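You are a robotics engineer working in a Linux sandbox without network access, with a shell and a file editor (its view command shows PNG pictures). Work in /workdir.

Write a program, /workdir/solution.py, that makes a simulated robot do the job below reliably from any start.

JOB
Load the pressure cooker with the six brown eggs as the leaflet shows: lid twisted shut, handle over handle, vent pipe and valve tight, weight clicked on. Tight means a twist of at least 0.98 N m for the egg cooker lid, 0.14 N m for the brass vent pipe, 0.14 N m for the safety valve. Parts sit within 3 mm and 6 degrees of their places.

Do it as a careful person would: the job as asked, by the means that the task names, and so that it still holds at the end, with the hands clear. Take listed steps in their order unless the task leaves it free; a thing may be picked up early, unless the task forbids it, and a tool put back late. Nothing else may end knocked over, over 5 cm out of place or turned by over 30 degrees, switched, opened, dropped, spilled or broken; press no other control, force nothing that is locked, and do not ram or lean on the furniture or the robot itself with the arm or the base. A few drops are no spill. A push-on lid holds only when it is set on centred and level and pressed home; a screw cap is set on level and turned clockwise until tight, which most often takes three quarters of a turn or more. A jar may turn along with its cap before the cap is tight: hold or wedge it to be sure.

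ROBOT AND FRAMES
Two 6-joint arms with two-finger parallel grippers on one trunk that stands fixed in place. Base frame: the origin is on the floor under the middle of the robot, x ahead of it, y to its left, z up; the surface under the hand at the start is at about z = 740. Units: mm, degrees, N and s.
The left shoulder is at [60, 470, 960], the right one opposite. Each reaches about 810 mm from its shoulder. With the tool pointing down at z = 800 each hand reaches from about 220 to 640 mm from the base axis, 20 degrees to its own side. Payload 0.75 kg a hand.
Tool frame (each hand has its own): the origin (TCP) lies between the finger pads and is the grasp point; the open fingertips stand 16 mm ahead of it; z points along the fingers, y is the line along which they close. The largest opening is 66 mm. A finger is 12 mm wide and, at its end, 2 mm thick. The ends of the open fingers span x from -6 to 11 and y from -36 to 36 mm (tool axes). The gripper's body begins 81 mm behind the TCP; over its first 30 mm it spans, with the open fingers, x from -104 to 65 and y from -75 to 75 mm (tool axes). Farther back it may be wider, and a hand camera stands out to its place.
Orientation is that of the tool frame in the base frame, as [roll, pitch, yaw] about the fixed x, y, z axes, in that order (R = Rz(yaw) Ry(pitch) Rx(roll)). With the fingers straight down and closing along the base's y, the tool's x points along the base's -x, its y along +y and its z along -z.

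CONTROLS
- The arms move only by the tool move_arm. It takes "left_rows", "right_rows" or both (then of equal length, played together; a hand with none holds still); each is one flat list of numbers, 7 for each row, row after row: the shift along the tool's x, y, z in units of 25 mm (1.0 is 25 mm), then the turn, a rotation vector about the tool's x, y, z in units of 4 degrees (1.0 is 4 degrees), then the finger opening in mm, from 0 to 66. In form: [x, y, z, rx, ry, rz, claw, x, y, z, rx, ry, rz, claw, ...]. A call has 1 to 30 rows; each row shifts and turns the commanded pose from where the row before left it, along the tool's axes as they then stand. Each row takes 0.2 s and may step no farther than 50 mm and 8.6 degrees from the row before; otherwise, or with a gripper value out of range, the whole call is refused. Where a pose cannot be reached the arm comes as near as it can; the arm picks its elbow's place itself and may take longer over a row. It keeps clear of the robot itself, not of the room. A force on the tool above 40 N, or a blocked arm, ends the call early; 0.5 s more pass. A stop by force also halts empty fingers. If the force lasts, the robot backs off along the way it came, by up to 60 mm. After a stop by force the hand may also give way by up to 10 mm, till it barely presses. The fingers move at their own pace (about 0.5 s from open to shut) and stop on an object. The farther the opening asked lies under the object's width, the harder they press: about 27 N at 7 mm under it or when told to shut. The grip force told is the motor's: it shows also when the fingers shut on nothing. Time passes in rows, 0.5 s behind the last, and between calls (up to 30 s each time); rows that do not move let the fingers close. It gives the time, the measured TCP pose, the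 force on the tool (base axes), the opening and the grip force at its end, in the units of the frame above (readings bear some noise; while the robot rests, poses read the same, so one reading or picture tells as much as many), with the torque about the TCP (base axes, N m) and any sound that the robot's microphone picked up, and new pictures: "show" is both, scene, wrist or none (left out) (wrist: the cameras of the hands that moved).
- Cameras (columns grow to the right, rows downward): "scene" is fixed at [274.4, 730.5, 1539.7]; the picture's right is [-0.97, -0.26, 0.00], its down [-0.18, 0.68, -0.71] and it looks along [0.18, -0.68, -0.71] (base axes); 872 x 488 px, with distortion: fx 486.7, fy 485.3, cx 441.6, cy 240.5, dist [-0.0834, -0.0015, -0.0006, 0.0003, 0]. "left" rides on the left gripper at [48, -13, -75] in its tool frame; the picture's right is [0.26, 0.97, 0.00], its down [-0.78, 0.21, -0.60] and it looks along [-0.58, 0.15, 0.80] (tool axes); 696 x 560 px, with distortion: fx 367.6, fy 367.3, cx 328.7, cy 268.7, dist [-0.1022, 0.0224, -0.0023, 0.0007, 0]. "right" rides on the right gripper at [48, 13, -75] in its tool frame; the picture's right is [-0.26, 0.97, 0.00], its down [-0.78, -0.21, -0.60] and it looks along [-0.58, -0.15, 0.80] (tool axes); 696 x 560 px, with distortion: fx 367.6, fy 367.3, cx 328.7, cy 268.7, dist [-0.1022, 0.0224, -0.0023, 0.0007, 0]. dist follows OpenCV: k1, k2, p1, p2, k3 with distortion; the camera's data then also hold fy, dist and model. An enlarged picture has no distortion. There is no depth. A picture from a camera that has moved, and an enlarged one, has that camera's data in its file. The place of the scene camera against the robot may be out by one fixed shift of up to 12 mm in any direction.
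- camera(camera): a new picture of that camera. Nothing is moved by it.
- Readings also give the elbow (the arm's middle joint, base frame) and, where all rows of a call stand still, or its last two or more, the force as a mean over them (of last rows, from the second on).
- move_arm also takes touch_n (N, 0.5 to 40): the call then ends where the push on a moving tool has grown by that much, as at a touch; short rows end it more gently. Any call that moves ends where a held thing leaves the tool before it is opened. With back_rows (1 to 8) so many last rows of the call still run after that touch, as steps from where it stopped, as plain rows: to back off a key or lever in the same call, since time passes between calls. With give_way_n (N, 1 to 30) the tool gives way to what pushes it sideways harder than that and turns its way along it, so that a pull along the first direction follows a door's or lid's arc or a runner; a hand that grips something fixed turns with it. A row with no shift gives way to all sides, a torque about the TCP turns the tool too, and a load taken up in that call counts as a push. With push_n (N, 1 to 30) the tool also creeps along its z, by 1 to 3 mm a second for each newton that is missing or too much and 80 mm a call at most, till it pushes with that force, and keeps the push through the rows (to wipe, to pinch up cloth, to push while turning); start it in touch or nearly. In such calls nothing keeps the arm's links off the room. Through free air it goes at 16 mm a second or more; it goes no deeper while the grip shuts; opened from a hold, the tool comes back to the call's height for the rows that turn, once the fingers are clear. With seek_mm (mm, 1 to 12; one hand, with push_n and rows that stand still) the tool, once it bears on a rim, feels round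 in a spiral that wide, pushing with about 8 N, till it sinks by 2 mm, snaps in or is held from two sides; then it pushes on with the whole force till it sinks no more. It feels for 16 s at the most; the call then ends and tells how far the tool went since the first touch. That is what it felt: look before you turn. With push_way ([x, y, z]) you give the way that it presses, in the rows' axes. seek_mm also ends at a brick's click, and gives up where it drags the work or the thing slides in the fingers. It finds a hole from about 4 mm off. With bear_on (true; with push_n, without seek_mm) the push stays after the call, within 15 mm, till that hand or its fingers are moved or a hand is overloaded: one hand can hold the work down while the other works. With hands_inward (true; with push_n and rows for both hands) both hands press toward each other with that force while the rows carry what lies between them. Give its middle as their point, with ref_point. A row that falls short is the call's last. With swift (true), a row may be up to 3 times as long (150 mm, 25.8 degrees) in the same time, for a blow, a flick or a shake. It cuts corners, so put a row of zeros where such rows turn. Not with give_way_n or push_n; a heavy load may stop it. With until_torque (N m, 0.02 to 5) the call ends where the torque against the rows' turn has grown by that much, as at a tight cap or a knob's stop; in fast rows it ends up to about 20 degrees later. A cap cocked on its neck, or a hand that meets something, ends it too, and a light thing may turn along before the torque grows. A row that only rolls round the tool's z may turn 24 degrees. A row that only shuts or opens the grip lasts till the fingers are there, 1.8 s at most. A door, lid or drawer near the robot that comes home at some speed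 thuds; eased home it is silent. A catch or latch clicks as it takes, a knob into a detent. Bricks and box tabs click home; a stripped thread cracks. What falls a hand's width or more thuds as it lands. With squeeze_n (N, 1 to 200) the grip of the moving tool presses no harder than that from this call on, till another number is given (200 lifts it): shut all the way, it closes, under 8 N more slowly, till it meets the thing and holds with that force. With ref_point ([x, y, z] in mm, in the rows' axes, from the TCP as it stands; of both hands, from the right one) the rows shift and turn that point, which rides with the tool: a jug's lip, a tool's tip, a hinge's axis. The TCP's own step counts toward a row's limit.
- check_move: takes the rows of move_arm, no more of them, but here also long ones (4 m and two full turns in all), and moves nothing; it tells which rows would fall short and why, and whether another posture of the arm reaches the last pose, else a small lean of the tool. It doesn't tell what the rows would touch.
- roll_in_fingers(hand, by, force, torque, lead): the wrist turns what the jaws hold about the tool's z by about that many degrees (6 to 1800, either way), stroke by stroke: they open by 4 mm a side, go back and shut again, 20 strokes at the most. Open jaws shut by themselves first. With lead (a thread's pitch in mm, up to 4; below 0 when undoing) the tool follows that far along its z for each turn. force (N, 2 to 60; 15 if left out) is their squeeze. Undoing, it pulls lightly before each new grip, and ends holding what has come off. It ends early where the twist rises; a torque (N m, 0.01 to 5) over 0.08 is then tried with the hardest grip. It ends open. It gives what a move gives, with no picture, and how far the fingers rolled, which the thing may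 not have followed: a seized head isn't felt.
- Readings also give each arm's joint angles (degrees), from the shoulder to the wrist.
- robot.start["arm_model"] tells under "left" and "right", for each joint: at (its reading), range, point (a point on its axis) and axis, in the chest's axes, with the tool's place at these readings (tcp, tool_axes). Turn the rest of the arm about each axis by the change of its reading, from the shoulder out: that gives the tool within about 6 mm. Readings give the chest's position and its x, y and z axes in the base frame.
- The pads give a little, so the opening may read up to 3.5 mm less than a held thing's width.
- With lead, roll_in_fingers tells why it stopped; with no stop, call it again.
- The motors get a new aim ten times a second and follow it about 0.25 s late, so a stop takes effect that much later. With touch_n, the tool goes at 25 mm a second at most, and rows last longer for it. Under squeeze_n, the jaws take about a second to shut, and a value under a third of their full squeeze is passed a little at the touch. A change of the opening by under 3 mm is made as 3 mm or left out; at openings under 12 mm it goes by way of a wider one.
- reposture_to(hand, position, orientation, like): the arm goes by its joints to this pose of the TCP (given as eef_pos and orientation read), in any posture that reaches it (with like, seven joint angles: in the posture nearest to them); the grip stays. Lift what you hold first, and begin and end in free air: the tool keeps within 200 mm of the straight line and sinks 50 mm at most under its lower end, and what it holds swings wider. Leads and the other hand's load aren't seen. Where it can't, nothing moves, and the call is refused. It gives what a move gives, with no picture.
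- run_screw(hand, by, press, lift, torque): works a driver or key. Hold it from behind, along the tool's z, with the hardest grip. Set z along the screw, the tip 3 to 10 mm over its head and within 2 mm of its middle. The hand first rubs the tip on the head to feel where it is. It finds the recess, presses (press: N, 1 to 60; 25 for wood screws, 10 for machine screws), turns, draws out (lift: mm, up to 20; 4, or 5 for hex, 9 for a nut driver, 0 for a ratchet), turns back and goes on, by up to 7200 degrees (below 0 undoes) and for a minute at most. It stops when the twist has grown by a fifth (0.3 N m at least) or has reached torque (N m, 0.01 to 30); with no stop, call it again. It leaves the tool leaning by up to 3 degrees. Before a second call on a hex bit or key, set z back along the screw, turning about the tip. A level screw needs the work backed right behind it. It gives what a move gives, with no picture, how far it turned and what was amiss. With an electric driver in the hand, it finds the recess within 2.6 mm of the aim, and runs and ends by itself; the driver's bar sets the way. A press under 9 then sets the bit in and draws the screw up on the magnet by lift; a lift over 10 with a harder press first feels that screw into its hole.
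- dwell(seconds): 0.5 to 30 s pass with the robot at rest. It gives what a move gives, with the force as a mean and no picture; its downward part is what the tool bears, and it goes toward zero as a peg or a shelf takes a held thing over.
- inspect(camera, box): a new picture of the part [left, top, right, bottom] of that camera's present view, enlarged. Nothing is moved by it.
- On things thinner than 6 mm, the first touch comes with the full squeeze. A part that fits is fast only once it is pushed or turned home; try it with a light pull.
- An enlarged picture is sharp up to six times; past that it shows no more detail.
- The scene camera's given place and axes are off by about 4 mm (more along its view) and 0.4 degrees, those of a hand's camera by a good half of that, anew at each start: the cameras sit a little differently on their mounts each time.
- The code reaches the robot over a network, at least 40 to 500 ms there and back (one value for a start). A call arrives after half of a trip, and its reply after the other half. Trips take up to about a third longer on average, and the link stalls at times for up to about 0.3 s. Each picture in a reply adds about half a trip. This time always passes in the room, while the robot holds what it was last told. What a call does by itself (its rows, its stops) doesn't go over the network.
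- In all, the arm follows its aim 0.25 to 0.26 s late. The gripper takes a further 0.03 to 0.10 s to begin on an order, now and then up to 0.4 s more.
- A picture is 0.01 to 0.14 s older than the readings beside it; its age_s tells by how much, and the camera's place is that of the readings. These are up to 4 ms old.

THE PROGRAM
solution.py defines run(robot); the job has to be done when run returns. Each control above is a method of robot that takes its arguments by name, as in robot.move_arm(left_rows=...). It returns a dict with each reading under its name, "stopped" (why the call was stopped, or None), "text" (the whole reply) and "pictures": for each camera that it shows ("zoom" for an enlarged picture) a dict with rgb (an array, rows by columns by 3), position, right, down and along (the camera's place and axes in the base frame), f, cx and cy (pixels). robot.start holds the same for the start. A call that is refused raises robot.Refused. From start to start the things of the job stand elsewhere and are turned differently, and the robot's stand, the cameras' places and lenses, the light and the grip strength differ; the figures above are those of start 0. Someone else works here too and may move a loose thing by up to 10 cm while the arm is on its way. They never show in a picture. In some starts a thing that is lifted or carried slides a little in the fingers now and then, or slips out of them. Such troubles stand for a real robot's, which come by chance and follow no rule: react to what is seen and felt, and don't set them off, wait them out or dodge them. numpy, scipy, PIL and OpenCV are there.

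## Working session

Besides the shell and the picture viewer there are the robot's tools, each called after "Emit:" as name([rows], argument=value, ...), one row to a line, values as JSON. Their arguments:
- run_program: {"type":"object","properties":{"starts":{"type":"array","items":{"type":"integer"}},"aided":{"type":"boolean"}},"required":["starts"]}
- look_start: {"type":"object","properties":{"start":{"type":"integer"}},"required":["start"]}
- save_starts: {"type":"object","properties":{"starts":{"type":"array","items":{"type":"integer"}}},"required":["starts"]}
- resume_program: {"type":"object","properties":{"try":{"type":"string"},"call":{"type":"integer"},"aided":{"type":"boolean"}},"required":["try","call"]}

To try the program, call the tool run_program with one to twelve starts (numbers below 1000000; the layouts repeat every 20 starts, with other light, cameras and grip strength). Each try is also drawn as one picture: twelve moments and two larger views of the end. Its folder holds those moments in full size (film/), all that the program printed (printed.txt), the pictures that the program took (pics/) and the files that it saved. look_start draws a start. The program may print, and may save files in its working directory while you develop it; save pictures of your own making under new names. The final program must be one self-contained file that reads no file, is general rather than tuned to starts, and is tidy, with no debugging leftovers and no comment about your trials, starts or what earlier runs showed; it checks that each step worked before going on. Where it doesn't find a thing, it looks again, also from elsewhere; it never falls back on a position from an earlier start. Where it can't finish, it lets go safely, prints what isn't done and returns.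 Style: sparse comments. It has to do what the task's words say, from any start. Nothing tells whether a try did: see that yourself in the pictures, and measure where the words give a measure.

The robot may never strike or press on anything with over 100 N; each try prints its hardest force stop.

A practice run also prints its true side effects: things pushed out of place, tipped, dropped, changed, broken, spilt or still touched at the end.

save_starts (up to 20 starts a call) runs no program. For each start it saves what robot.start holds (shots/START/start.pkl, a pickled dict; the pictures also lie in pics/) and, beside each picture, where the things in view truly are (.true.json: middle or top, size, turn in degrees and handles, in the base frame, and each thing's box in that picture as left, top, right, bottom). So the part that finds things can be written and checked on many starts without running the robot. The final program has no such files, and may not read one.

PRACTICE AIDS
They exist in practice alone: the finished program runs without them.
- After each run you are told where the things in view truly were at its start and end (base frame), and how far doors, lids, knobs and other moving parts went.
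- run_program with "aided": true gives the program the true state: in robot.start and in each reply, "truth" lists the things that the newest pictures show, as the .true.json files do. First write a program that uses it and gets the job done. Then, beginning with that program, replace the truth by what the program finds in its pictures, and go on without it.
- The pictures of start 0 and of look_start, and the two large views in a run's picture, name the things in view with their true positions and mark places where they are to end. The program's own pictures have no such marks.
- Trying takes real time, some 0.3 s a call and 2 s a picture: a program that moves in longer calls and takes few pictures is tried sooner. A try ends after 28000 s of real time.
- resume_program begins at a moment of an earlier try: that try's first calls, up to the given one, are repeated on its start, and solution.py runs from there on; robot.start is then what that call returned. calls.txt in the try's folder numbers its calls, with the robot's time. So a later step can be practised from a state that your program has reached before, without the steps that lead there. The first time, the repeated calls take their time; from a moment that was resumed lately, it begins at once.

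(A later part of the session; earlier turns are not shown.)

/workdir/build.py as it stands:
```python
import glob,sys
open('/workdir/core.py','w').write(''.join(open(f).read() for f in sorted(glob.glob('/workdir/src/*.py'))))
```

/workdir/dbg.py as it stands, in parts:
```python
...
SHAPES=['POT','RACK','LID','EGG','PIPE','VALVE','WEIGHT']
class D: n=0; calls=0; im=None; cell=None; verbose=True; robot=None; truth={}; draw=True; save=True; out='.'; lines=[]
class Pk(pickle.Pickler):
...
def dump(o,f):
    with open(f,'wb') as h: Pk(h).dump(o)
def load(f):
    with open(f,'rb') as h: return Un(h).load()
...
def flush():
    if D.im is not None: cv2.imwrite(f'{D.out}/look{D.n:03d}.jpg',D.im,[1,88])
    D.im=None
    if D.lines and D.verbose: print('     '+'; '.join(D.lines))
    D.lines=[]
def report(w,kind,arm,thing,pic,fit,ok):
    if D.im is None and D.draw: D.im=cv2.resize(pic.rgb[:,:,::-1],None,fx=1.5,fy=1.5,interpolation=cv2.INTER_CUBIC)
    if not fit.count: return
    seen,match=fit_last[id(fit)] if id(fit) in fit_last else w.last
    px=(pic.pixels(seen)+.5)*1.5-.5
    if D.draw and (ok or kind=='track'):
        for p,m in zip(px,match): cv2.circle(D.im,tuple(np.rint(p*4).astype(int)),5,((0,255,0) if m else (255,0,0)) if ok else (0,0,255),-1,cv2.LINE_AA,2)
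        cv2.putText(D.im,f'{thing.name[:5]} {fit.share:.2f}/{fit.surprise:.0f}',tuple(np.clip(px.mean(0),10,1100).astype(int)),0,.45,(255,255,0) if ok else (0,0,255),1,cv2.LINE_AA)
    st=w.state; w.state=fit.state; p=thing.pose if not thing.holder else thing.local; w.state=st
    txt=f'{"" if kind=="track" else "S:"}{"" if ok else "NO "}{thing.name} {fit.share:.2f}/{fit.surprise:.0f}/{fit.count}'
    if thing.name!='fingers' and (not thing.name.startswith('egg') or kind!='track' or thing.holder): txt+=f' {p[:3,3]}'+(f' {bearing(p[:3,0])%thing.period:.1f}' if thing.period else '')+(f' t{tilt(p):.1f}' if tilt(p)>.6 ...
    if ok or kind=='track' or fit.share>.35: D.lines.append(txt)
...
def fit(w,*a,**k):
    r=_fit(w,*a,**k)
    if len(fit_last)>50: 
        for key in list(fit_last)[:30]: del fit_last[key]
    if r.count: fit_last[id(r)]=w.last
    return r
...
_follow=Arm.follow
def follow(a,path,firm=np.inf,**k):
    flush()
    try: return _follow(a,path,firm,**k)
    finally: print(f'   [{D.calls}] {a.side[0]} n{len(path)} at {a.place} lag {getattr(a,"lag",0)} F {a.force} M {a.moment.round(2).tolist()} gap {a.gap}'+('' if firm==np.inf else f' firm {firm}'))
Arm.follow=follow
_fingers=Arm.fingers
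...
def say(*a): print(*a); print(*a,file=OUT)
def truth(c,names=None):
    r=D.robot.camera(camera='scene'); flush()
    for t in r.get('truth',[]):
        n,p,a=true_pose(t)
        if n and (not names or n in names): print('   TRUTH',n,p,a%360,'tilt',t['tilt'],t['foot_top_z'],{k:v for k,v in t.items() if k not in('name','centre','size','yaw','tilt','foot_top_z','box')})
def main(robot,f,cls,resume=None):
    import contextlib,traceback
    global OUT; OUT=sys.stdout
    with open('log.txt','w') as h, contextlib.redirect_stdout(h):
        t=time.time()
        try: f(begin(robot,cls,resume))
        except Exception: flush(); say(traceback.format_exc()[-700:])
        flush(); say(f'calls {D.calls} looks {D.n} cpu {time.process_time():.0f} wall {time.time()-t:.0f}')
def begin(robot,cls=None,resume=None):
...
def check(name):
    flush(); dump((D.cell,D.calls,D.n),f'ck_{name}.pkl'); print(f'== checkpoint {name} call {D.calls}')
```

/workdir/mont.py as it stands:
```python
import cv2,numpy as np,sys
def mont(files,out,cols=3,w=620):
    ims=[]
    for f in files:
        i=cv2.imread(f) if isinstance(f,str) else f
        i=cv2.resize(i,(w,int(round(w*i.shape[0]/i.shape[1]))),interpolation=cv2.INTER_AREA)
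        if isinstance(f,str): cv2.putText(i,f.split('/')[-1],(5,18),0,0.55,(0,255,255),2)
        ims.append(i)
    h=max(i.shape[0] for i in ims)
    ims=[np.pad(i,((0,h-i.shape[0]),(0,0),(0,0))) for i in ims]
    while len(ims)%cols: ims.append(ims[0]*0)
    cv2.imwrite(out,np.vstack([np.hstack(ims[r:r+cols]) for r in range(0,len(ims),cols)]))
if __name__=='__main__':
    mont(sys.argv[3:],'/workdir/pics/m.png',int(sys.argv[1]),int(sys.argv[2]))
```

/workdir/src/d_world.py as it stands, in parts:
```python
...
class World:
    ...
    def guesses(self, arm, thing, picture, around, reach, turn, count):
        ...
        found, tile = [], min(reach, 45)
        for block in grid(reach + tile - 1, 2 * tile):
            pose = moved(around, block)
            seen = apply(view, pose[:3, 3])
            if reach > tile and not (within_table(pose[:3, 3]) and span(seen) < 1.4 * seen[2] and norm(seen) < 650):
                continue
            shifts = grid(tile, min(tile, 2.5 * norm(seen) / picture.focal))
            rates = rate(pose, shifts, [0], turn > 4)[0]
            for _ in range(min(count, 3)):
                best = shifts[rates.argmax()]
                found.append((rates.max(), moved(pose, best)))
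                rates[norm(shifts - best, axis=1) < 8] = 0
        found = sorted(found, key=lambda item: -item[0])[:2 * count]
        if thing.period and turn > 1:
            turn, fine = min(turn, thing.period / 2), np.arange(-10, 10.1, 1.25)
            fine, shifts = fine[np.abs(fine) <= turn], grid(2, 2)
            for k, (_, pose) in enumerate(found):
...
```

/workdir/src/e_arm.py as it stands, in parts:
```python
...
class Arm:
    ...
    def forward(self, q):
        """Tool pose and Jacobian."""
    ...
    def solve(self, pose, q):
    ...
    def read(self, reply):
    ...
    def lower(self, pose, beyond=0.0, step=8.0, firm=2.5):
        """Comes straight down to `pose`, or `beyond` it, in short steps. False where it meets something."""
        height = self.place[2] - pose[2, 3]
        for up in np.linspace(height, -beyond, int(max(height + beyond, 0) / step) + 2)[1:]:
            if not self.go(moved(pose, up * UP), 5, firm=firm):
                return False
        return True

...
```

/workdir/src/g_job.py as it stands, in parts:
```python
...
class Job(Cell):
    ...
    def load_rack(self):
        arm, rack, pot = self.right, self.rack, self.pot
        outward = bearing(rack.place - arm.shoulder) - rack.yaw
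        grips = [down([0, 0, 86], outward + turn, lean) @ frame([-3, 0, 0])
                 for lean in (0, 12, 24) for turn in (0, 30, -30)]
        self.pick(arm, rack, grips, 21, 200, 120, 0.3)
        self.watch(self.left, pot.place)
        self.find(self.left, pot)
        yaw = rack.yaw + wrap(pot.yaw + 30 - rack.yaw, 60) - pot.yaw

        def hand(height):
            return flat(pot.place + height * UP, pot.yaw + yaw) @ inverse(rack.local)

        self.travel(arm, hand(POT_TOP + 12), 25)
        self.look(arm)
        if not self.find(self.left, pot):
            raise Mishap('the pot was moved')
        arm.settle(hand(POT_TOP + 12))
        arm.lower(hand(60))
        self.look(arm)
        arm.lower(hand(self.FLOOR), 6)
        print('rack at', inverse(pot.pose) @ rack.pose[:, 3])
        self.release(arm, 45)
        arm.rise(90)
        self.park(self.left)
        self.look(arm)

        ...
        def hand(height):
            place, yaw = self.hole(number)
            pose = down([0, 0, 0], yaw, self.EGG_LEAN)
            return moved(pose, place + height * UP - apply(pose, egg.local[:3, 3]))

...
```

```bash
cd /workdir && sed -i 's/for _ in range(min(count, 3)):/for _ in range(min(count, 6)):/' src/d_world.py && sed -n '/checkpoint survey/,/checkpoint egg0/p' runs/020_start0/log.txt | sed 's/  */ /g; s/ M \[[^]]*\]//; s/fingers 0[^;]*; //' | cut -c1-330 | sed -n '16,400p'; tail -28 runs/020_start0/log.txt | grep TRUTH
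```

```text
 [20] r n11 at [ 408.8 -137.7 909.5] lag [-0.8 -2.8 3.5 0.7 -0.1 -0. ] F [-7. -5.7 -0.3] gap 66.1
 look 9 [21] right at [ 408.8 -137.7 909.5]
 NO lid 0.12/0/28 [552.6 263.5 752.1] 214.5; pot 0.74/0/413 [544.6 -26.7 751.9] 219.8; rack 0.80/0/113 [ 567.5 -280.9 752. ] 29.4; egg 5 0.91/0/59
 [22] r n3 at [ 408. -139.8 876.6] lag [-0.1 -0.5 -0.6 0. 0.3 -0.4] F [1.3 1.2 2.6] gap 44.8
 look 10 [23] right at [ 408. -139.8 876.6]
 pot 0.73/1/371 [544.7 -26.3 751.9] 219.7; rack 0.68/0/82 [ 567.5 -280.7 752. ] 29.4; egg 5 0.85/0/35
 [24] r n1 at [ 407.6 -141.9 874.9] lag [ 0.2 1.7 1.2 -0.1 -0.3 0.1] F [-6.4 -5.4 0.3] gap 44.8
 [25] r n1 at [ 409.1 -141.7 876.5] lag [-1.3 1.5 -0.5 0.1 -0. 0.4] F [-5.6 -6.5 -0.1] gap 44.8
 [26] r n1 at [ 409.4 -141.4 876.6] lag [-1.6 1.2 -0.6 0. 0. 0.4] F [-3.3 -3. 1.4] gap 44.8
 [27] r n1 at [ 408. -141.6 874.6] lag [-0.2 1.4 1.4 0.1 -0.2 -0.2] F [2.4 1.8 1.3] gap 44.8
 [28] r n2 at [ 408.4 -140.5 866.9] lag [-0.6 0.3 -0.1 0. -0.2 -0.2] F [1.8 0.4 2.1] gap 44.8 firm 2.5
 [29] r n2 at [ 407.2 -140.4 858.3] lag [0.6 0.2 0.7 0.1 0.3 0.3] F [1.5 0.4 3.5] gap 44.8 firm 2.5
 [30] r n2 at [ 406.9 -140.3 851.2] lag [ 0.8 0.1 -0. -0. 0.3 0.1] F [0.1 1.1 2.9] gap 44.8 firm 2.5
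 [31] r n2 at [ 405.9 -140. 844.2] lag [ 1.8 -0.2 -0.7 0.1 -0.3 0.1] F [-0.1 1. 3.1] gap 44.8 firm 2.5
 [32] r n3 at [ 407.3 -139.9 835.4] lag [ 0.4 -0.3 0.3 -0.1 -0.1 0.1] F [0.4 1. 3. ] gap 44.8 firm 2.5
 [33] r n2 at [ 408. -140.8 827.7] lag [-0.3 0.6 0.2 -0. -0.1 0.2] F [-0.8 0.8 2.1] gap 44.8 firm 2.5
 [34] r fingers 0 {'squeeze_n': 200} gap 29.6 force 26.6 at [ 408.1 -140.9 827.2]
 [35] r fingers 0 {} gap 29.6 force 27.3 at [ 408.1 -141. 827.2]
 [36] r n2 at [ 413.3 -147.7 827.2] lag [ 5.2 -4.6 0.3 0. -0.1 -0.6] F [-5.2 -1.3 2.7] gap 29.6 firm -inf
 [37] r n14 at [ 317.9 -241.3 826.2] lag [-0.9 -0.9 1.4 -0. -0. -0.5] F [ 5.9 5.6 -5.9] gap 30.0 firm -inf
 [38] r fingers 56 {} gap 55.9 force 0.1 at [ 316.1 -242.9 826.4]
 [39] r n6 at [ 317.5 -242.1 914.7] lag [-1.4 -0.8 1.8 0. 0. -0.1] F [ 0.1 1.1 -4. ] gap 55.9
 [40] r n4 at [ 322.9 -234.7 1021.7] lag [ 0.1 -0.1 -1.6 -0.2 -0.3 0.2] F [ 1. 0.3 -4.1] gap 55.9
 look 11 [41] right at [ 322.9 -234.7 1021.7]
 pot 0.83/1/287 [ 444.7 -114.7 752. ] 225.2; rack 0.94/0/100 [ 567.5 -280.3 752. ] 29.4; egg 1 0.92/0/70; egg 2 0.92/0/70; egg 3 0.82/0/28; egg 4 0.92/0/70; egg 5 0.89/0/70; egg 6 0.82/0/70
 TRUTH pot [ 445.7 -109.1 752. ] 226.0 tilt 0 [752.0, 852.0] {}
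== checkpoint pot call 42
 [43] r n9 at [ 575. -281.1 923.1] lag [-4.4 1.9 -0.3 -0.3 -0.4 -0.2] F [-13.6 -5.5 -2.7] gap 65.7
 look 12 [44] right at [ 575. -281.1 923.1]
 pot 0.88/2/59 [ 445.6 -114. 751.9] 225.3; rack 0.96/2/208 [ 568.4 -280. 752. ] 29.5
 [45] r n4 at [ 566.7 -277.2 866. ] lag [ 4.5 -1.7 -0. -0.1 -0. -0.1] F [ 1.6 -0.5 2.1] gap 36.9
 look 13 [46] right at [ 566.7 -277.2 866. ]
 rack 0.96/1/233 [ 568.5 -280. 752. ] 29.5
 [47] r n1 at [ 570. -278. 867.2] lag [ 1.4 -1. -1.2 0.3 0.1 -0.2] F [-11.5 -5.1 -0.5] gap 36.9
 [48] r n1 at [ 570.4 -277.8 867. ] lag [ 1. -1.2 -1. 0.1 0.1 -0.2] F [-12.9 -4. 0.2] gap 36.9
 [49] r n1 at [ 571.7 -276.7 866.3] lag [-0.3 -2.3 -0.3 -0.1 0.1 -0.2] F [-12.3 -4.4 -1. ] gap 36.9
 [50] r n1 at [ 570.2 -278.8 863. ] lag [ 1.2 -0.2 3. -0.1 -0.4 0.1] F [7.1 2.8 0.7] gap 36.9
 [51] r n2 at [ 571. -279.4 856.1] lag [ 0.4 0.4 0.7 0. -0.1 0.1] F [0.4 1. 3.4] gap 36.9 firm 2.5
 [52] r n2 at [ 571.2 -279.3 849.5] lag [ 0.2 0.3 1. -0.1 0.1 0.1] F [2.3 0.8 2.8] gap 36.9 firm 2.5
 [53] r n2 at [ 570.4 -279.7 844.2] lag [ 0.9 0.7 0.1 -0.1 0.1 0.1] F [1.1 0.7 4.2] gap 36.9 firm 2.5
 [54] r n2 at [ 571.9 -279.5 838.7] lag [-0.6 0.5 -0.7 0.1 -0. -0. ] F [-11.7 -5.2 1.2] gap 36.9 firm 2.5
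 [55] r fingers 0 {'squeeze_n': 200} gap 21.3 force 26.8 at [ 572.3 -279.3 838.4]
 [56] r fingers 0 {} gap 21.3 force 27.4 at [ 572.4 -279.3 838.4]
 [57] r n13 at [ 571.9 -279.5 952.4] lag [ 0.6 0.2 6. 0.4 -0.2 0.1] F [-10.4 -3.4 -4.5] gap 21.3
 look 14 [58] right at [ 571.9 -279.5 952.4]
 pot 0.72/0/55 [ 445.7 -113.7 751.9] 225.2; rack 0.95/0/199 [ 4.1 0.1 86.7] 51.0
 [59] l n13 at [ 368.3 166.4 1018.1] lag [ 2.3 -0. 1.8 -0.5 0. 0.1] F [-5.6 5. -2.9] gap 66.1
 look 15 [60] left at [ 368.3 166.4 1018.1]
 NO lid 0.76/1/125 [553.1 264.4 752.1] 214.5; pot 0.59/2/245 [ 446.3 -114.2 751.9] 225.0; rack 0.85/1/100 [ 4. 0. 86.8] 51.0
 [61] r n11 at [ 449.4 -111.3 948.8] lag [ 0.7 -2.5 1.8 0.4 -0. -0.2] F [-8. -8.3 -3.8] gap 21.3
 look 16 [62] right at [ 449.4 -111.3 948.8]
 rack 0.91/0/199 [ 4. 0. 86.8] 51.0; egg 1 0.79/0/36; egg 5 0.80/0/53; egg 6 0.83/0/30
 look 17 [63] left at [ 368.4 165.8 1017.8]
 NO lid 0.68/4/125 [553.2 264.6 752.1] 214.5; pot 0.67/3/163 [ 446.3 -114. 751.9] 224.8; rack 0.81/2/159 [ 4. 0. 86.8] 50.9
 [64] r n1 at [ 452.1 -115.6 943.2] lag [-1.8 2. 7.6 0.3 -0.3 0.4] F [ 6.4 6.2 -1.8] gap 21.3
 [65] r n1 at [ 450.8 -114.6 947.8] lag [-0.6 1.1 3. 0.2 -0.5 0.4] F [ 0.6 1.6 -5.8] gap 21.3
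 [66] r n1 at [ 449.5 -112.9 949. ] lag [ 0.8 -0.7 1.8 0.5 -0.2 0. ] F [ 7.9 7.2 -2.7] gap 21.3
 [67] r n1 at [ 449.4 -113.7 950.4] lag [ 0.9 0.1 0.4 0.3 -0. 0. ] F [11.6 11. -0.5] gap 21.3
 [68] r n2 at [ 450.8 -114.9 942. ] lag [-0.6 1.3 1. -0. -0. 0. ] F [ 9.3 8.8 -0.3] gap 20.9 firm 2.5
 [69] r n2 at [ 449.9 -115.4 937.3] lag [ 0.3 1.8 -1.6 0. -0.2 0. ] F [-6.6 -5.7 -1.5] gap 20.9 firm 2.5
 [70] r n3 at [ 451.8 -113.6 933.1] lag [-1.5 0.1 -4.8 -0.1 0.1 0.1] F [1.8 0.4 1. ] gap 20.9 firm 2.5
 look 18 [71] right at [ 451.8 -113.6 933.1]
 pot 0.92/3/84 [ 446. -113.9 752.1] 224.8; NO rack 0.20/4/200 [ 4. -0. 86.8] 51.0; NO egg 1 0.31/1/26; egg 5 0.77/3/51
 [72] r n3 at [ 451.4 -113.2 926.5] lag [-1.3 -0. -2.3 -0.2 0.3 0.1] F [2.3 1.1 0.6] gap 20.9 firm 2.5
rack at [-1.6 1.2 87.7 1. ]
 [73] r fingers 45 {} gap 44.8 force 0.0 at [ 451.3 -113.2 926.3]
 [74] r n6 at [ 451.7 -112.3 1021.1] lag [-0.4 -0.9 -4.6 -0.4 0.8 -0. ] F [-11.6 -10.8 -5.6] gap 44.8
 [75] l n13 at [ 260.2 400.7 1060.7] lag [-0.2 -0.4 -0.6 0.3 0.1 0.4] F [ 3.8 -1.6 3. ] gap 66.1
 look 19 [76] right at [ 451.7 -112.3 1021.1]
 lid 0.67/0/33 [553.2 264.8 752.1] 214.6; pot 0.86/1/149 [ 446. -113.8 751.9] 224.8; NO rack 0.27/2/194 [ 447.4 -113.2 839.9] 14.8; egg 1 0.92/2/70; egg 2 0.82/0/32; egg 4 0.71/0/29; egg 5 0.84/0/70; egg 6 0.86/0/36
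 TRUTH rack [ 447. -109. 756.] 260.0 tilt 0 [756.0, 846.0] {}
 TRUTH pot [ 445.7 -109.1 752. ] 226.0 tilt 0 [752.0, 852.0] {}
== checkpoint rack call 77
 [78] r n8 at [ 434.8 -336.2 970.5] lag [-0.5 0.3 -3.7 -0.5 -0. 0.4] F [8.1 3.7 0.1] gap 66.1
 [79] r n3 at [ 431.9 -338. 877.9] lag [ 2.3 2.1 1.7 -0.1 -0. -0.2] F [ 1.2 -0.2 2.1] gap 66.1
 look 20 [80] right at [ 431.9 -338. 877.9]
 pot 0.81/2/79 [ 446. -113.8 752. ] 224.8; NO rack 0.24/13/57 [ 449.8 -115.6 838.1] 17.5; egg 1 0.88/1/70; egg 2 0.85/1/41; egg 4 0.91/0/70; egg 5 0.88/0/45; egg 6 0.92/1/70
 [81] r n3 at [ 434.1 -333. 838.3] lag [-0. -2.8 -1.5 -0.2 -0. -0.1] F [ 2.1 -0.3 2.3] gap 58.1
 look 21 [82] right at [ 434.1 -333. 838.3]
 pot 0.71/1/50 [ 445.9 -113.7 751.9] 224.8; egg 1 0.88/0/70; egg 2 0.85/0/33; egg 4 0.85/1/60; egg 5 0.84/0/32; egg 6 0.87/0/61
 [83] r n1 at [ 433.1 -334. 835.9] lag [ 0.9 -1.8 0.9 -0.2 -0.1 -0.1] F [0.9 1.9 2.4] gap 58.1
 [84] r n1 at [ 433. -336.3 836. ] lag [ 1. 0.5 0.8 0.4 -0.2 0. ] F [ 0.1 -0.4 0.2] gap 58.1
 [85] r n1 at [ 433.4 -335.1 836.1] lag [ 0.6 -0.7 0.7 0.2 -0. -0.2] F [ 2.9 0.9 -2.9] gap 58.1
 [86] r n1 at [ 433.9 -334.1 836.6] lag [ 0.1 -1.7 0.2 -0.3 0.1 -0.1] F [ 4.9 1.6 -3.8] gap 58.1
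 [87] r n2 at [ 433.6 -336.4 828.1] lag [ 0.3 0.5 1.5 0.2 0.1 -0.1] F [0.7 0.9 2.8] gap 58.1 firm 2.5
 [88] r n2 at [ 432.7 -335.5 823.4] lag [ 1.2 -0.2 -0.8 -0.2 0.1 -0. ] F [0.6 1.6 3.5] gap 58.1 firm 2.5
 [89] r n2 at [ 434. -335.5 817.1] lag [-0.1 -0.3 -1.5 -0.2 0.2 -0.1] F [-2.1 -0.7 3.7] gap 58.1 firm 2.5
 [90] r n3 at [ 434.6 -335.4 808.8] lag [-0.7 -0.4 -0.1 -0.2 0.1 -0. ] F [0. 0.4 1.5] gap 58.1 firm 2.5
 [91] r n2 at [ 435.1 -335.1 802. ] lag [-1.1 -0.7 -0.3 -0.2 0.2 0.1] F [1.8 0.8 3.3] gap 58.1 firm 2.5
 [92] r n2 at [ 434.1 -337.1 795.2] lag [-0.2 1.3 -0.5 0.3 -0. -0.1] F [0.7 0.6 2.4] gap 58.1 firm 2.5
 [93] r fingers 0 {'squeeze_n': 8} gap 42.2 force 5.3 at [ 433.3 -336.6 793.6]
 [94] r fingers 0 {} gap 42.2 force 5.4 at [ 433.3 -336.6 793.6]
 [95] r n5 at [ 433.7 -335.6 835.7] lag [-0.4 -1. 2.9 -0.2 -0.2 0.1] F [-1.1 -0.4 -6. ] gap 42.2
 look 22 [96] right at [ 433.7 -335.6 835.7]
 pot 0.66/0/26 [ 445.8 -113.6 751.9] 224.7; egg 1 0.80/1/60 [2.1 0. 9.9] t5.7; egg 2 0.85/0/34; egg 4 0.90/0/66; egg 6 0.91/0/70
 [97] r n11 at [ 433.8 -336.9 982. ] lag [-0.1 1.3 0. 0.3 0. -0.2] F [ 0.3 0.4 -5.6] gap 42.2
 [98] r n8 at [ 431.2 -167.7 986.5] lag [ 2.1 1.4 -0.6 0.3 0.2 0.5] F [-9.1 -7.4 -2.8] gap 42.2
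 look 23 [99] right at [ 431.2 -167.7 986.5]
 lid 0.81/1/107 [553.2 264.9 752.1] 214.6; pot 0.72/0/188 [ 445.9 -113.7 752. ] 224.7; NO rack 0.33/12/159 [ 444.4 -114.4 839.9] 17.5; egg 1 0.89/0/59 [ 2.1 -0.1 10. ] t5.2
 [100] r n7 at [ 435.1 -165.1 928.2] lag [-1.9 -1.3 -0. 0.4 0.2 -0.3] F [0.6 0.7 2.4] gap 42.2
 look 24 [101] right at [ 435.1 -165.1 928.2]
 lid 0.69/2/108 [553.2 264.8 752.1] 214.6; pot 0.60/0/194 [ 445.8 -113.6 752. ] 224.8; NO rack 0.27/16/196 [ 445. -116.2 840.3] 17.2; egg 1 0.91/1/59 [ 2. -0.1 10.2] t4.8
 [102] r n1 at [ 434.1 -168. 922.5] lag [-0.8 1.7 1.8 0.2 -0.4 0.3] F [ 9.3 7.5 -1.1] gap 42.2
 [103] r n1 at [ 433.6 -167.5 925.2] lag [-0.3 1.2 -0.9 -0.1 0.1 0. ] F [ 8.9 7.8 -0.2] gap 42.2
 [104] r n1 at [ 433. -166.8 925.1] lag [ 0.3 0.5 -0.8 -0.2 0.1 0. ] F [-7.5 -7.4 -1.7] gap 42.2
 [105] r n1 at [ 432.9 -166.1 925.7] lag [ 0.4 -0.2 -1.4 -0.1 0.2 0. ] F [-7.6 -7.9 -1.2] gap 42.2
 [106] r n2 at [ 432.6 -165.6 919. ] lag [ 0.7 -0.7 -0.6 -0.3 0.2 -0.1] F [0.8 1.2 3.3] gap 42.2 firm 2.5
 [107] r n2 at [ 432.9 -166.1 911.1] lag [ 0.4 -0.3 0.1 0.1 -0. 0.1] F [-0.4 -0.5 1.7] gap 42.2 firm 2.5
 [108] r n2 at [ 433.5 -165.7 905.1] lag [-0.2 -0.7 -1.1 -0. -0.1 0.2] F [0.7 0.9 3.2] gap 42.2 firm 2.5
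 [109] r n3 at [ 434. -165.2 896.1] lag [-0.7 -1.2 0.6 -0. -0.1 0.1] F [0. 0.6 1.7] gap 42.2 firm 2.5
 [110] r n2 at [ 434.4 -167. 889.3] lag [-1.1 0.6 0.2 0.1 0.2 0. ] F [1.3 1.5 2. ] gap 42.2 firm 2.5
 [111] r n2 at [ 433.5 -167.7 881.3] lag [-0.2 1.3 1. -0. 0.2 -0. ] F [1.1 0.7 2. ] gap 42.2 firm 2.5
egg at [ 0.2 -1.3 -5. ]
 [112] r fingers 48 {} gap 47.9 force 0.0 at [ 433.1 -167.4 880.9]
 [113] r n3 at [ 432.6 -167. 888.7] lag [ 0.5 -0.4 0.2 0. -0.2 0.1] F [ 0.3 -0.4 -4.7] gap 47.9 firm 2.5
 [114] r n12 at [ 433.1 -166.3 978.5] lag [-0.5 -0.6 0.3 -0. -0. 0.1] F [ 0.7 -0.8 -3.9] gap 47.9
 look 25 [115] right at [ 433.1 -166.3 978.5]
 lid 0.80/2/113 [553.3 264.9 752.1] 214.7; pot 0.71/0/197 [ 445.9 -113.7 752. ] 224.7; NO rack 0.29/1/208 [ 447.5 -113.5 839.1] 15.5; NO egg 1 0.22/12/70
== checkpoint egg0 call 115
   TRUTH rack [ 448. -108.  756.] 260.0 tilt 0 [756.0, 846.0] {}
   TRUTH egg [ 433. -270.  785.] 0 tilt 0 [757.0, 813.0] {}
   TRUTH egg [ 438. -167.  791.] 0 tilt 13 [759.0, 824.0] {}
   TRUTH egg [ 433. -400.  785.] 0 tilt 0 [757.0, 813.0] {}
   TRUTH egg [ 371. -270.  785.] 0 tilt 0 [757.0, 813.0] {}
   TRUTH egg [ 494. -142.  791.] 0 tilt 64 [757.0, 826.0] {}
   TRUTH egg [ 371. -400.  785.] 0 tilt 0 [757.0, 813.0] {}
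   TRUTH lid [549.9 270.6 752. ] 215.0 tilt 0 [752.0, 806.0] {}
   TRUTH vent pipe [380. 370. 764.] 0 tilt 0 [756.0, 798.0] {}
   TRUTH safety valve [380. 305. 764.] 270.0 tilt 0 [756.0, 780.0] {}
   TRUTH weight [380. 240. 752.] 0 tilt 0 [752.0, 788.0] {}
   TRUTH pot [ 445.7 -109.1  752. ] 226.0 tilt 0 [752.0, 852.0] {}
```

```bash
cd /workdir/runs/020_start0 && python3 ../../mont.py 3 660 look014.jpg look015.jpg look016.jpg look017.jpg look018.jpg look019.jpg
```

```text
(no output)
```

View /workdir/pics/m.png

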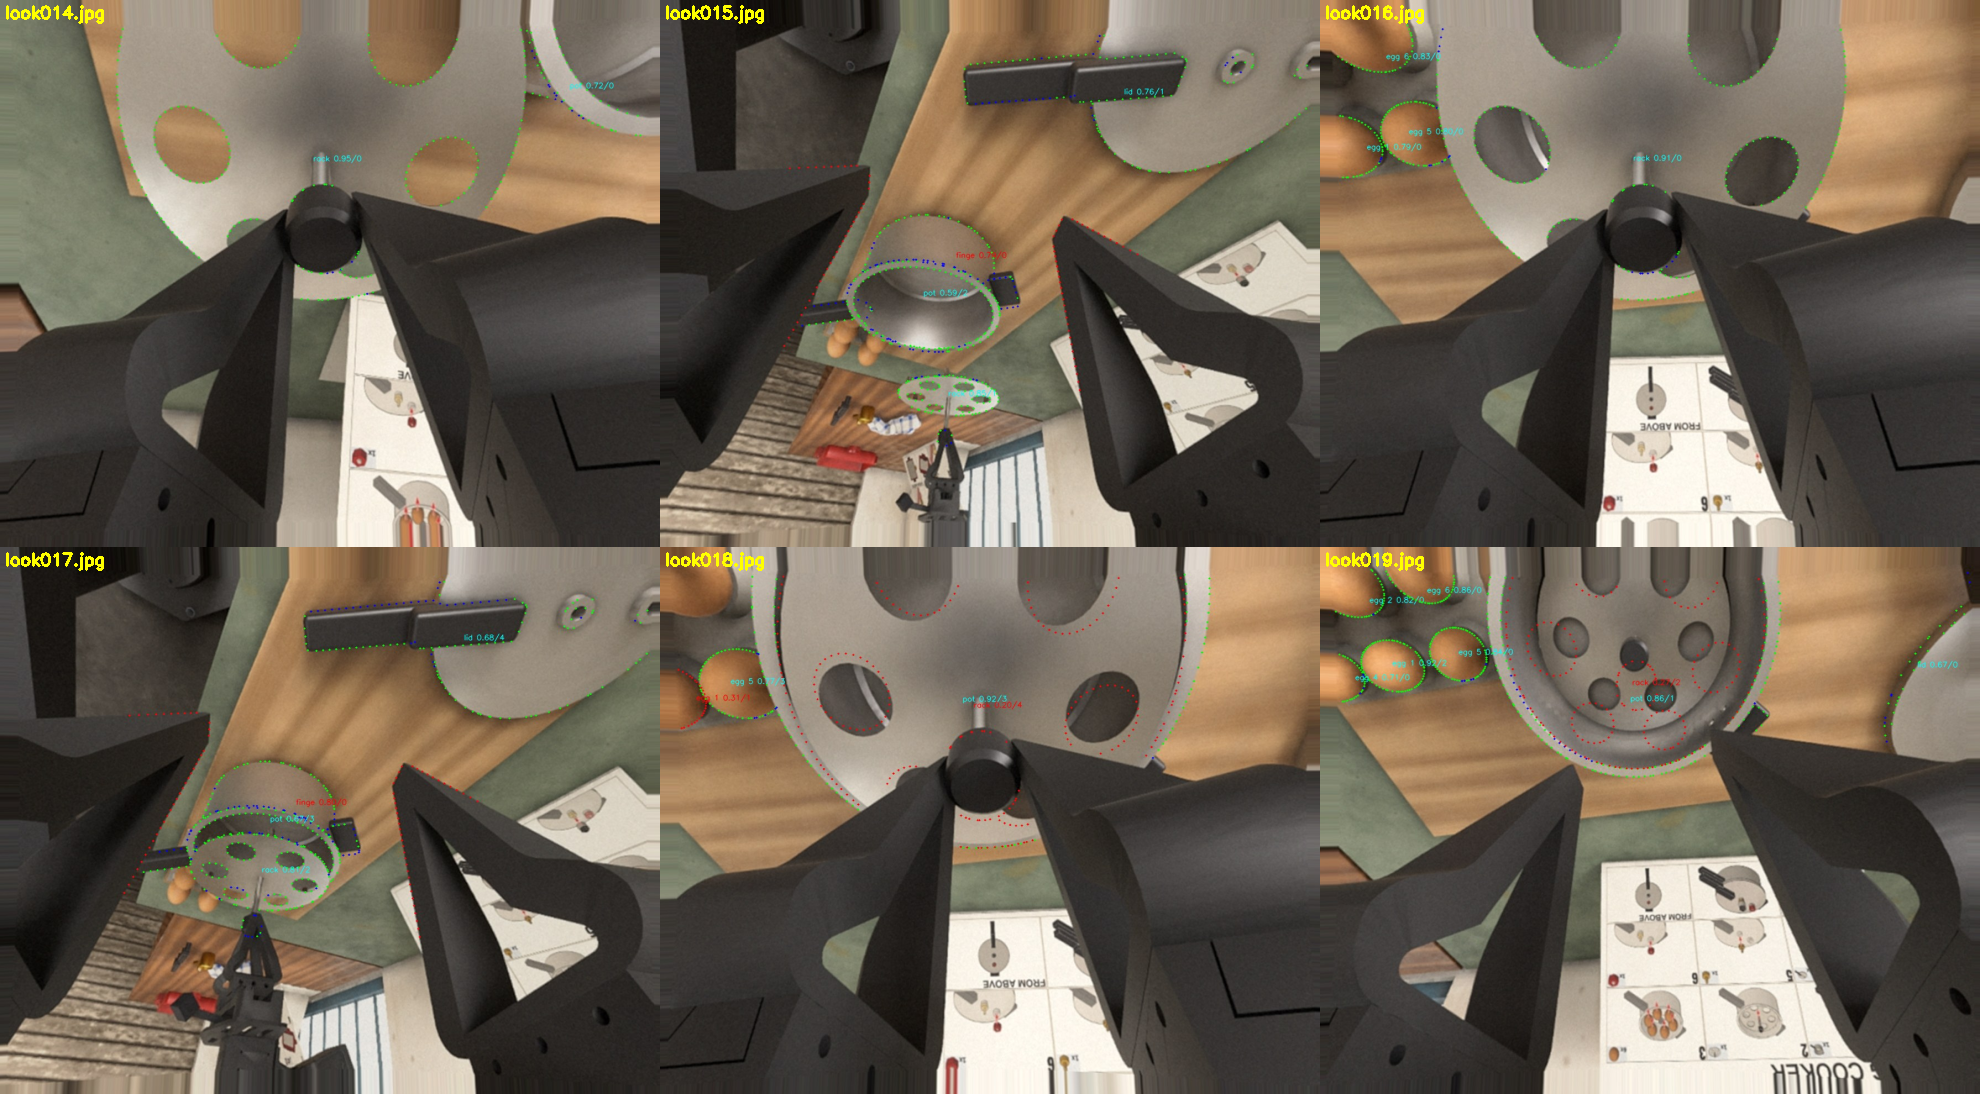

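```bash
cd /workdir && python3 - <<'EOF'
s=open('dbg.py').read()
s=s.replace("""    flush()
    try: return _follow(a,path,firm,**k)
    finally: print(""","""    flush(); q0=a.q.copy(); d0=a.drift.copy()
    try: return _follow(a,path,firm,**k)
    finally:
        cmd=a.solve(a.command,a.q)
        if cmd is not None:
            D.jl.append(dict(n=D.calls,side=a.side,q0=q0,q=a.q.copy(),path=np.array(path),cmd=cmd,slack=a.slack.copy(),drift=d0,F=a.force,M=a.moment,load=a.load and a.load.name,firm=firm,J=a.forward(a.q)[1]))
        print(""")
s=s.replace("class D: n=0;","class D: jl=[]; n=0;")
s=s.replace("        flush(); say(f'calls","        pickle.dump(D.jl,open('jl.pkl','wb')); D.jl=[]\n        flush(); say(f'calls")
s=s.replace("if not fit.count: return","if not fit.count or thing.name=='fingers' and ok and fit.surprise<1: return")
open('dbg.py','w').write(s)
s=open('src/g_job.py').read()
s=s.replace("        arm.lower(hand(60))\n","        arm.lower(hand(60), firm=9)\n").replace("arm.lower(hand(self.FLOOR), 6)","arm.lower(hand(self.FLOOR), 8, firm=9)")
open('src/g_job.py','w').write(s)
EOF
cat > solution.py <<'EOF'
import sys; sys.path.insert(0,'/workdir')
from dbg import *
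def job(c):
    c.load_rack(); truth(c,['pot','rack']); check('rack')
def run(robot): main(robot,job,Job,'/workdir/runs/020_start0/ck_pot.pkl')
EOF
python3 build.py; cat > jl.py <<'EOF'
import pickle,sys,numpy as np
np.set_printoptions(suppress=True,precision=2,linewidth=220,floatmode='fixed',sign=' ')
L=pickle.load(open(sys.argv[1]+'/jl.pkl','rb'))
for e in L:
    if int(sys.argv[2])<=e['n']<=int(sys.argv[3]) and e['side'][0] in sys.argv[4]:
        ix=[0,1,2,4]
        print(e['n'],'want',(e['path'][-1]-e['q0'])[ix],'got',(e['q']-e['q0'])[ix],'sl',e['slack'][ix].round(1),'c-m',(e['cmd']-e['q'])[ix],'a',e['drift'][[1,2]],'b',e['drift'][[7,8]],'F',e['F'])
EOF
```

```text
(no output)
```

Emit:
resume_program(try="020_start0", call=42, aided=true)

```text
start 0: the program ran to its end; ended at 124 s after 47 calls; force stops 0; side effects: none; picture: runs/021_start0/film.png
truly, at the start (base frame, mm): egg rack middle [570.0, -275.0, 797.0], turned -90.0 degrees; brown egg middle [433.0, -270.0, 785.0], turned -90.0 degrees; brown egg middle [433.0, -335.0, 785.0], turned -90.0 degrees; brown egg middle [433.0, -400.0, 785.0], turned -90.0 degrees; brown egg middle [371.0, -270.0, 785.0], turned -90.0 degrees; brown egg middle [371.0, -335.0, 785.0], turned -90.0 degrees; brown egg middle [371.0, -400.0, 785.0], turned -90.0 degrees; egg cooker lid middle [502.0, 237.0, 779.0], turned -55.0 degrees; brass vent pipe middle [380.0, 370.0, 777.0], turned -90.0 degrees; safety valve middle [380.0, 305.0, 768.0], turned -90.0 degrees; whistle weight middle [380.0, 240.0, 770.0], turned -90.0 degrees; egg cooker pot middle [508.0, -51.0, 802.0], turned -50.0 degrees; cooker parts board middle [500.0, -20.0, 754.0], turned -90.0 degrees
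truly, at the end (base frame, mm): egg rack middle [447.0, -108.0, 801.0], turned -100.0 degrees; brown egg middle [433.0, -270.0, 785.0], turned -90.0 degrees; brown egg middle [433.0, -335.0, 785.0], turned -90.0 degrees; brown egg middle [433.0, -400.0, 785.0], turned -90.0 degrees; brown egg middle [371.0, -270.0, 785.0], turned -90.0 degrees; brown egg middle [371.0, -335.0, 785.0], turned -90.0 degrees; brown egg middle [371.0, -400.0, 785.0], turned -90.0 degrees; egg cooker lid middle [502.0, 237.0, 779.0], turned -55.0 degrees; brass vent pipe middle [380.0, 370.0, 777.0], turned -90.0 degrees; safety valve middle [380.0, 305.0, 768.0], turned -90.0 degrees; whistle weight middle [380.0, 240.0, 770.0], turned -90.0 degrees; egg cooker pot middle [412.0, -144.0, 802.0], turned -44.0 degrees; cooker parts board middle [500.0, -20.0, 754.0], turned -90.0 degrees; cooker leaflet middle [885.0, -13.0, 873.0], turned -95.0 degrees
calls 89 looks 19 cpu 3 wall 65
```

```bash
cd /workdir; ls; wc -l src/*.py dbg.py
```

```text
__pycache__
ba.pkl
ba.py
ba2.pkl
ba2.py
build.py
core.py
dbg.py
dev.py
fing.pkl
fing.py
fm.py
geo.py
jl.py
mont.py
pics
runs
shots
solution.py
src
start0
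t1.py
t2.py
t3.py
t4.py
t5.py
t6.py
t7.py
t8.py
t9.py
  105 src/a_base.py
  142 src/b_shapes.py
   79 src/c_picture.py
  250 src/d_world.py
  236 src/e_arm.py
  153 src/f_cell.py
  131 src/g_job.py
    4 src/z_run.py
  128 dbg.py
 1228 total
```

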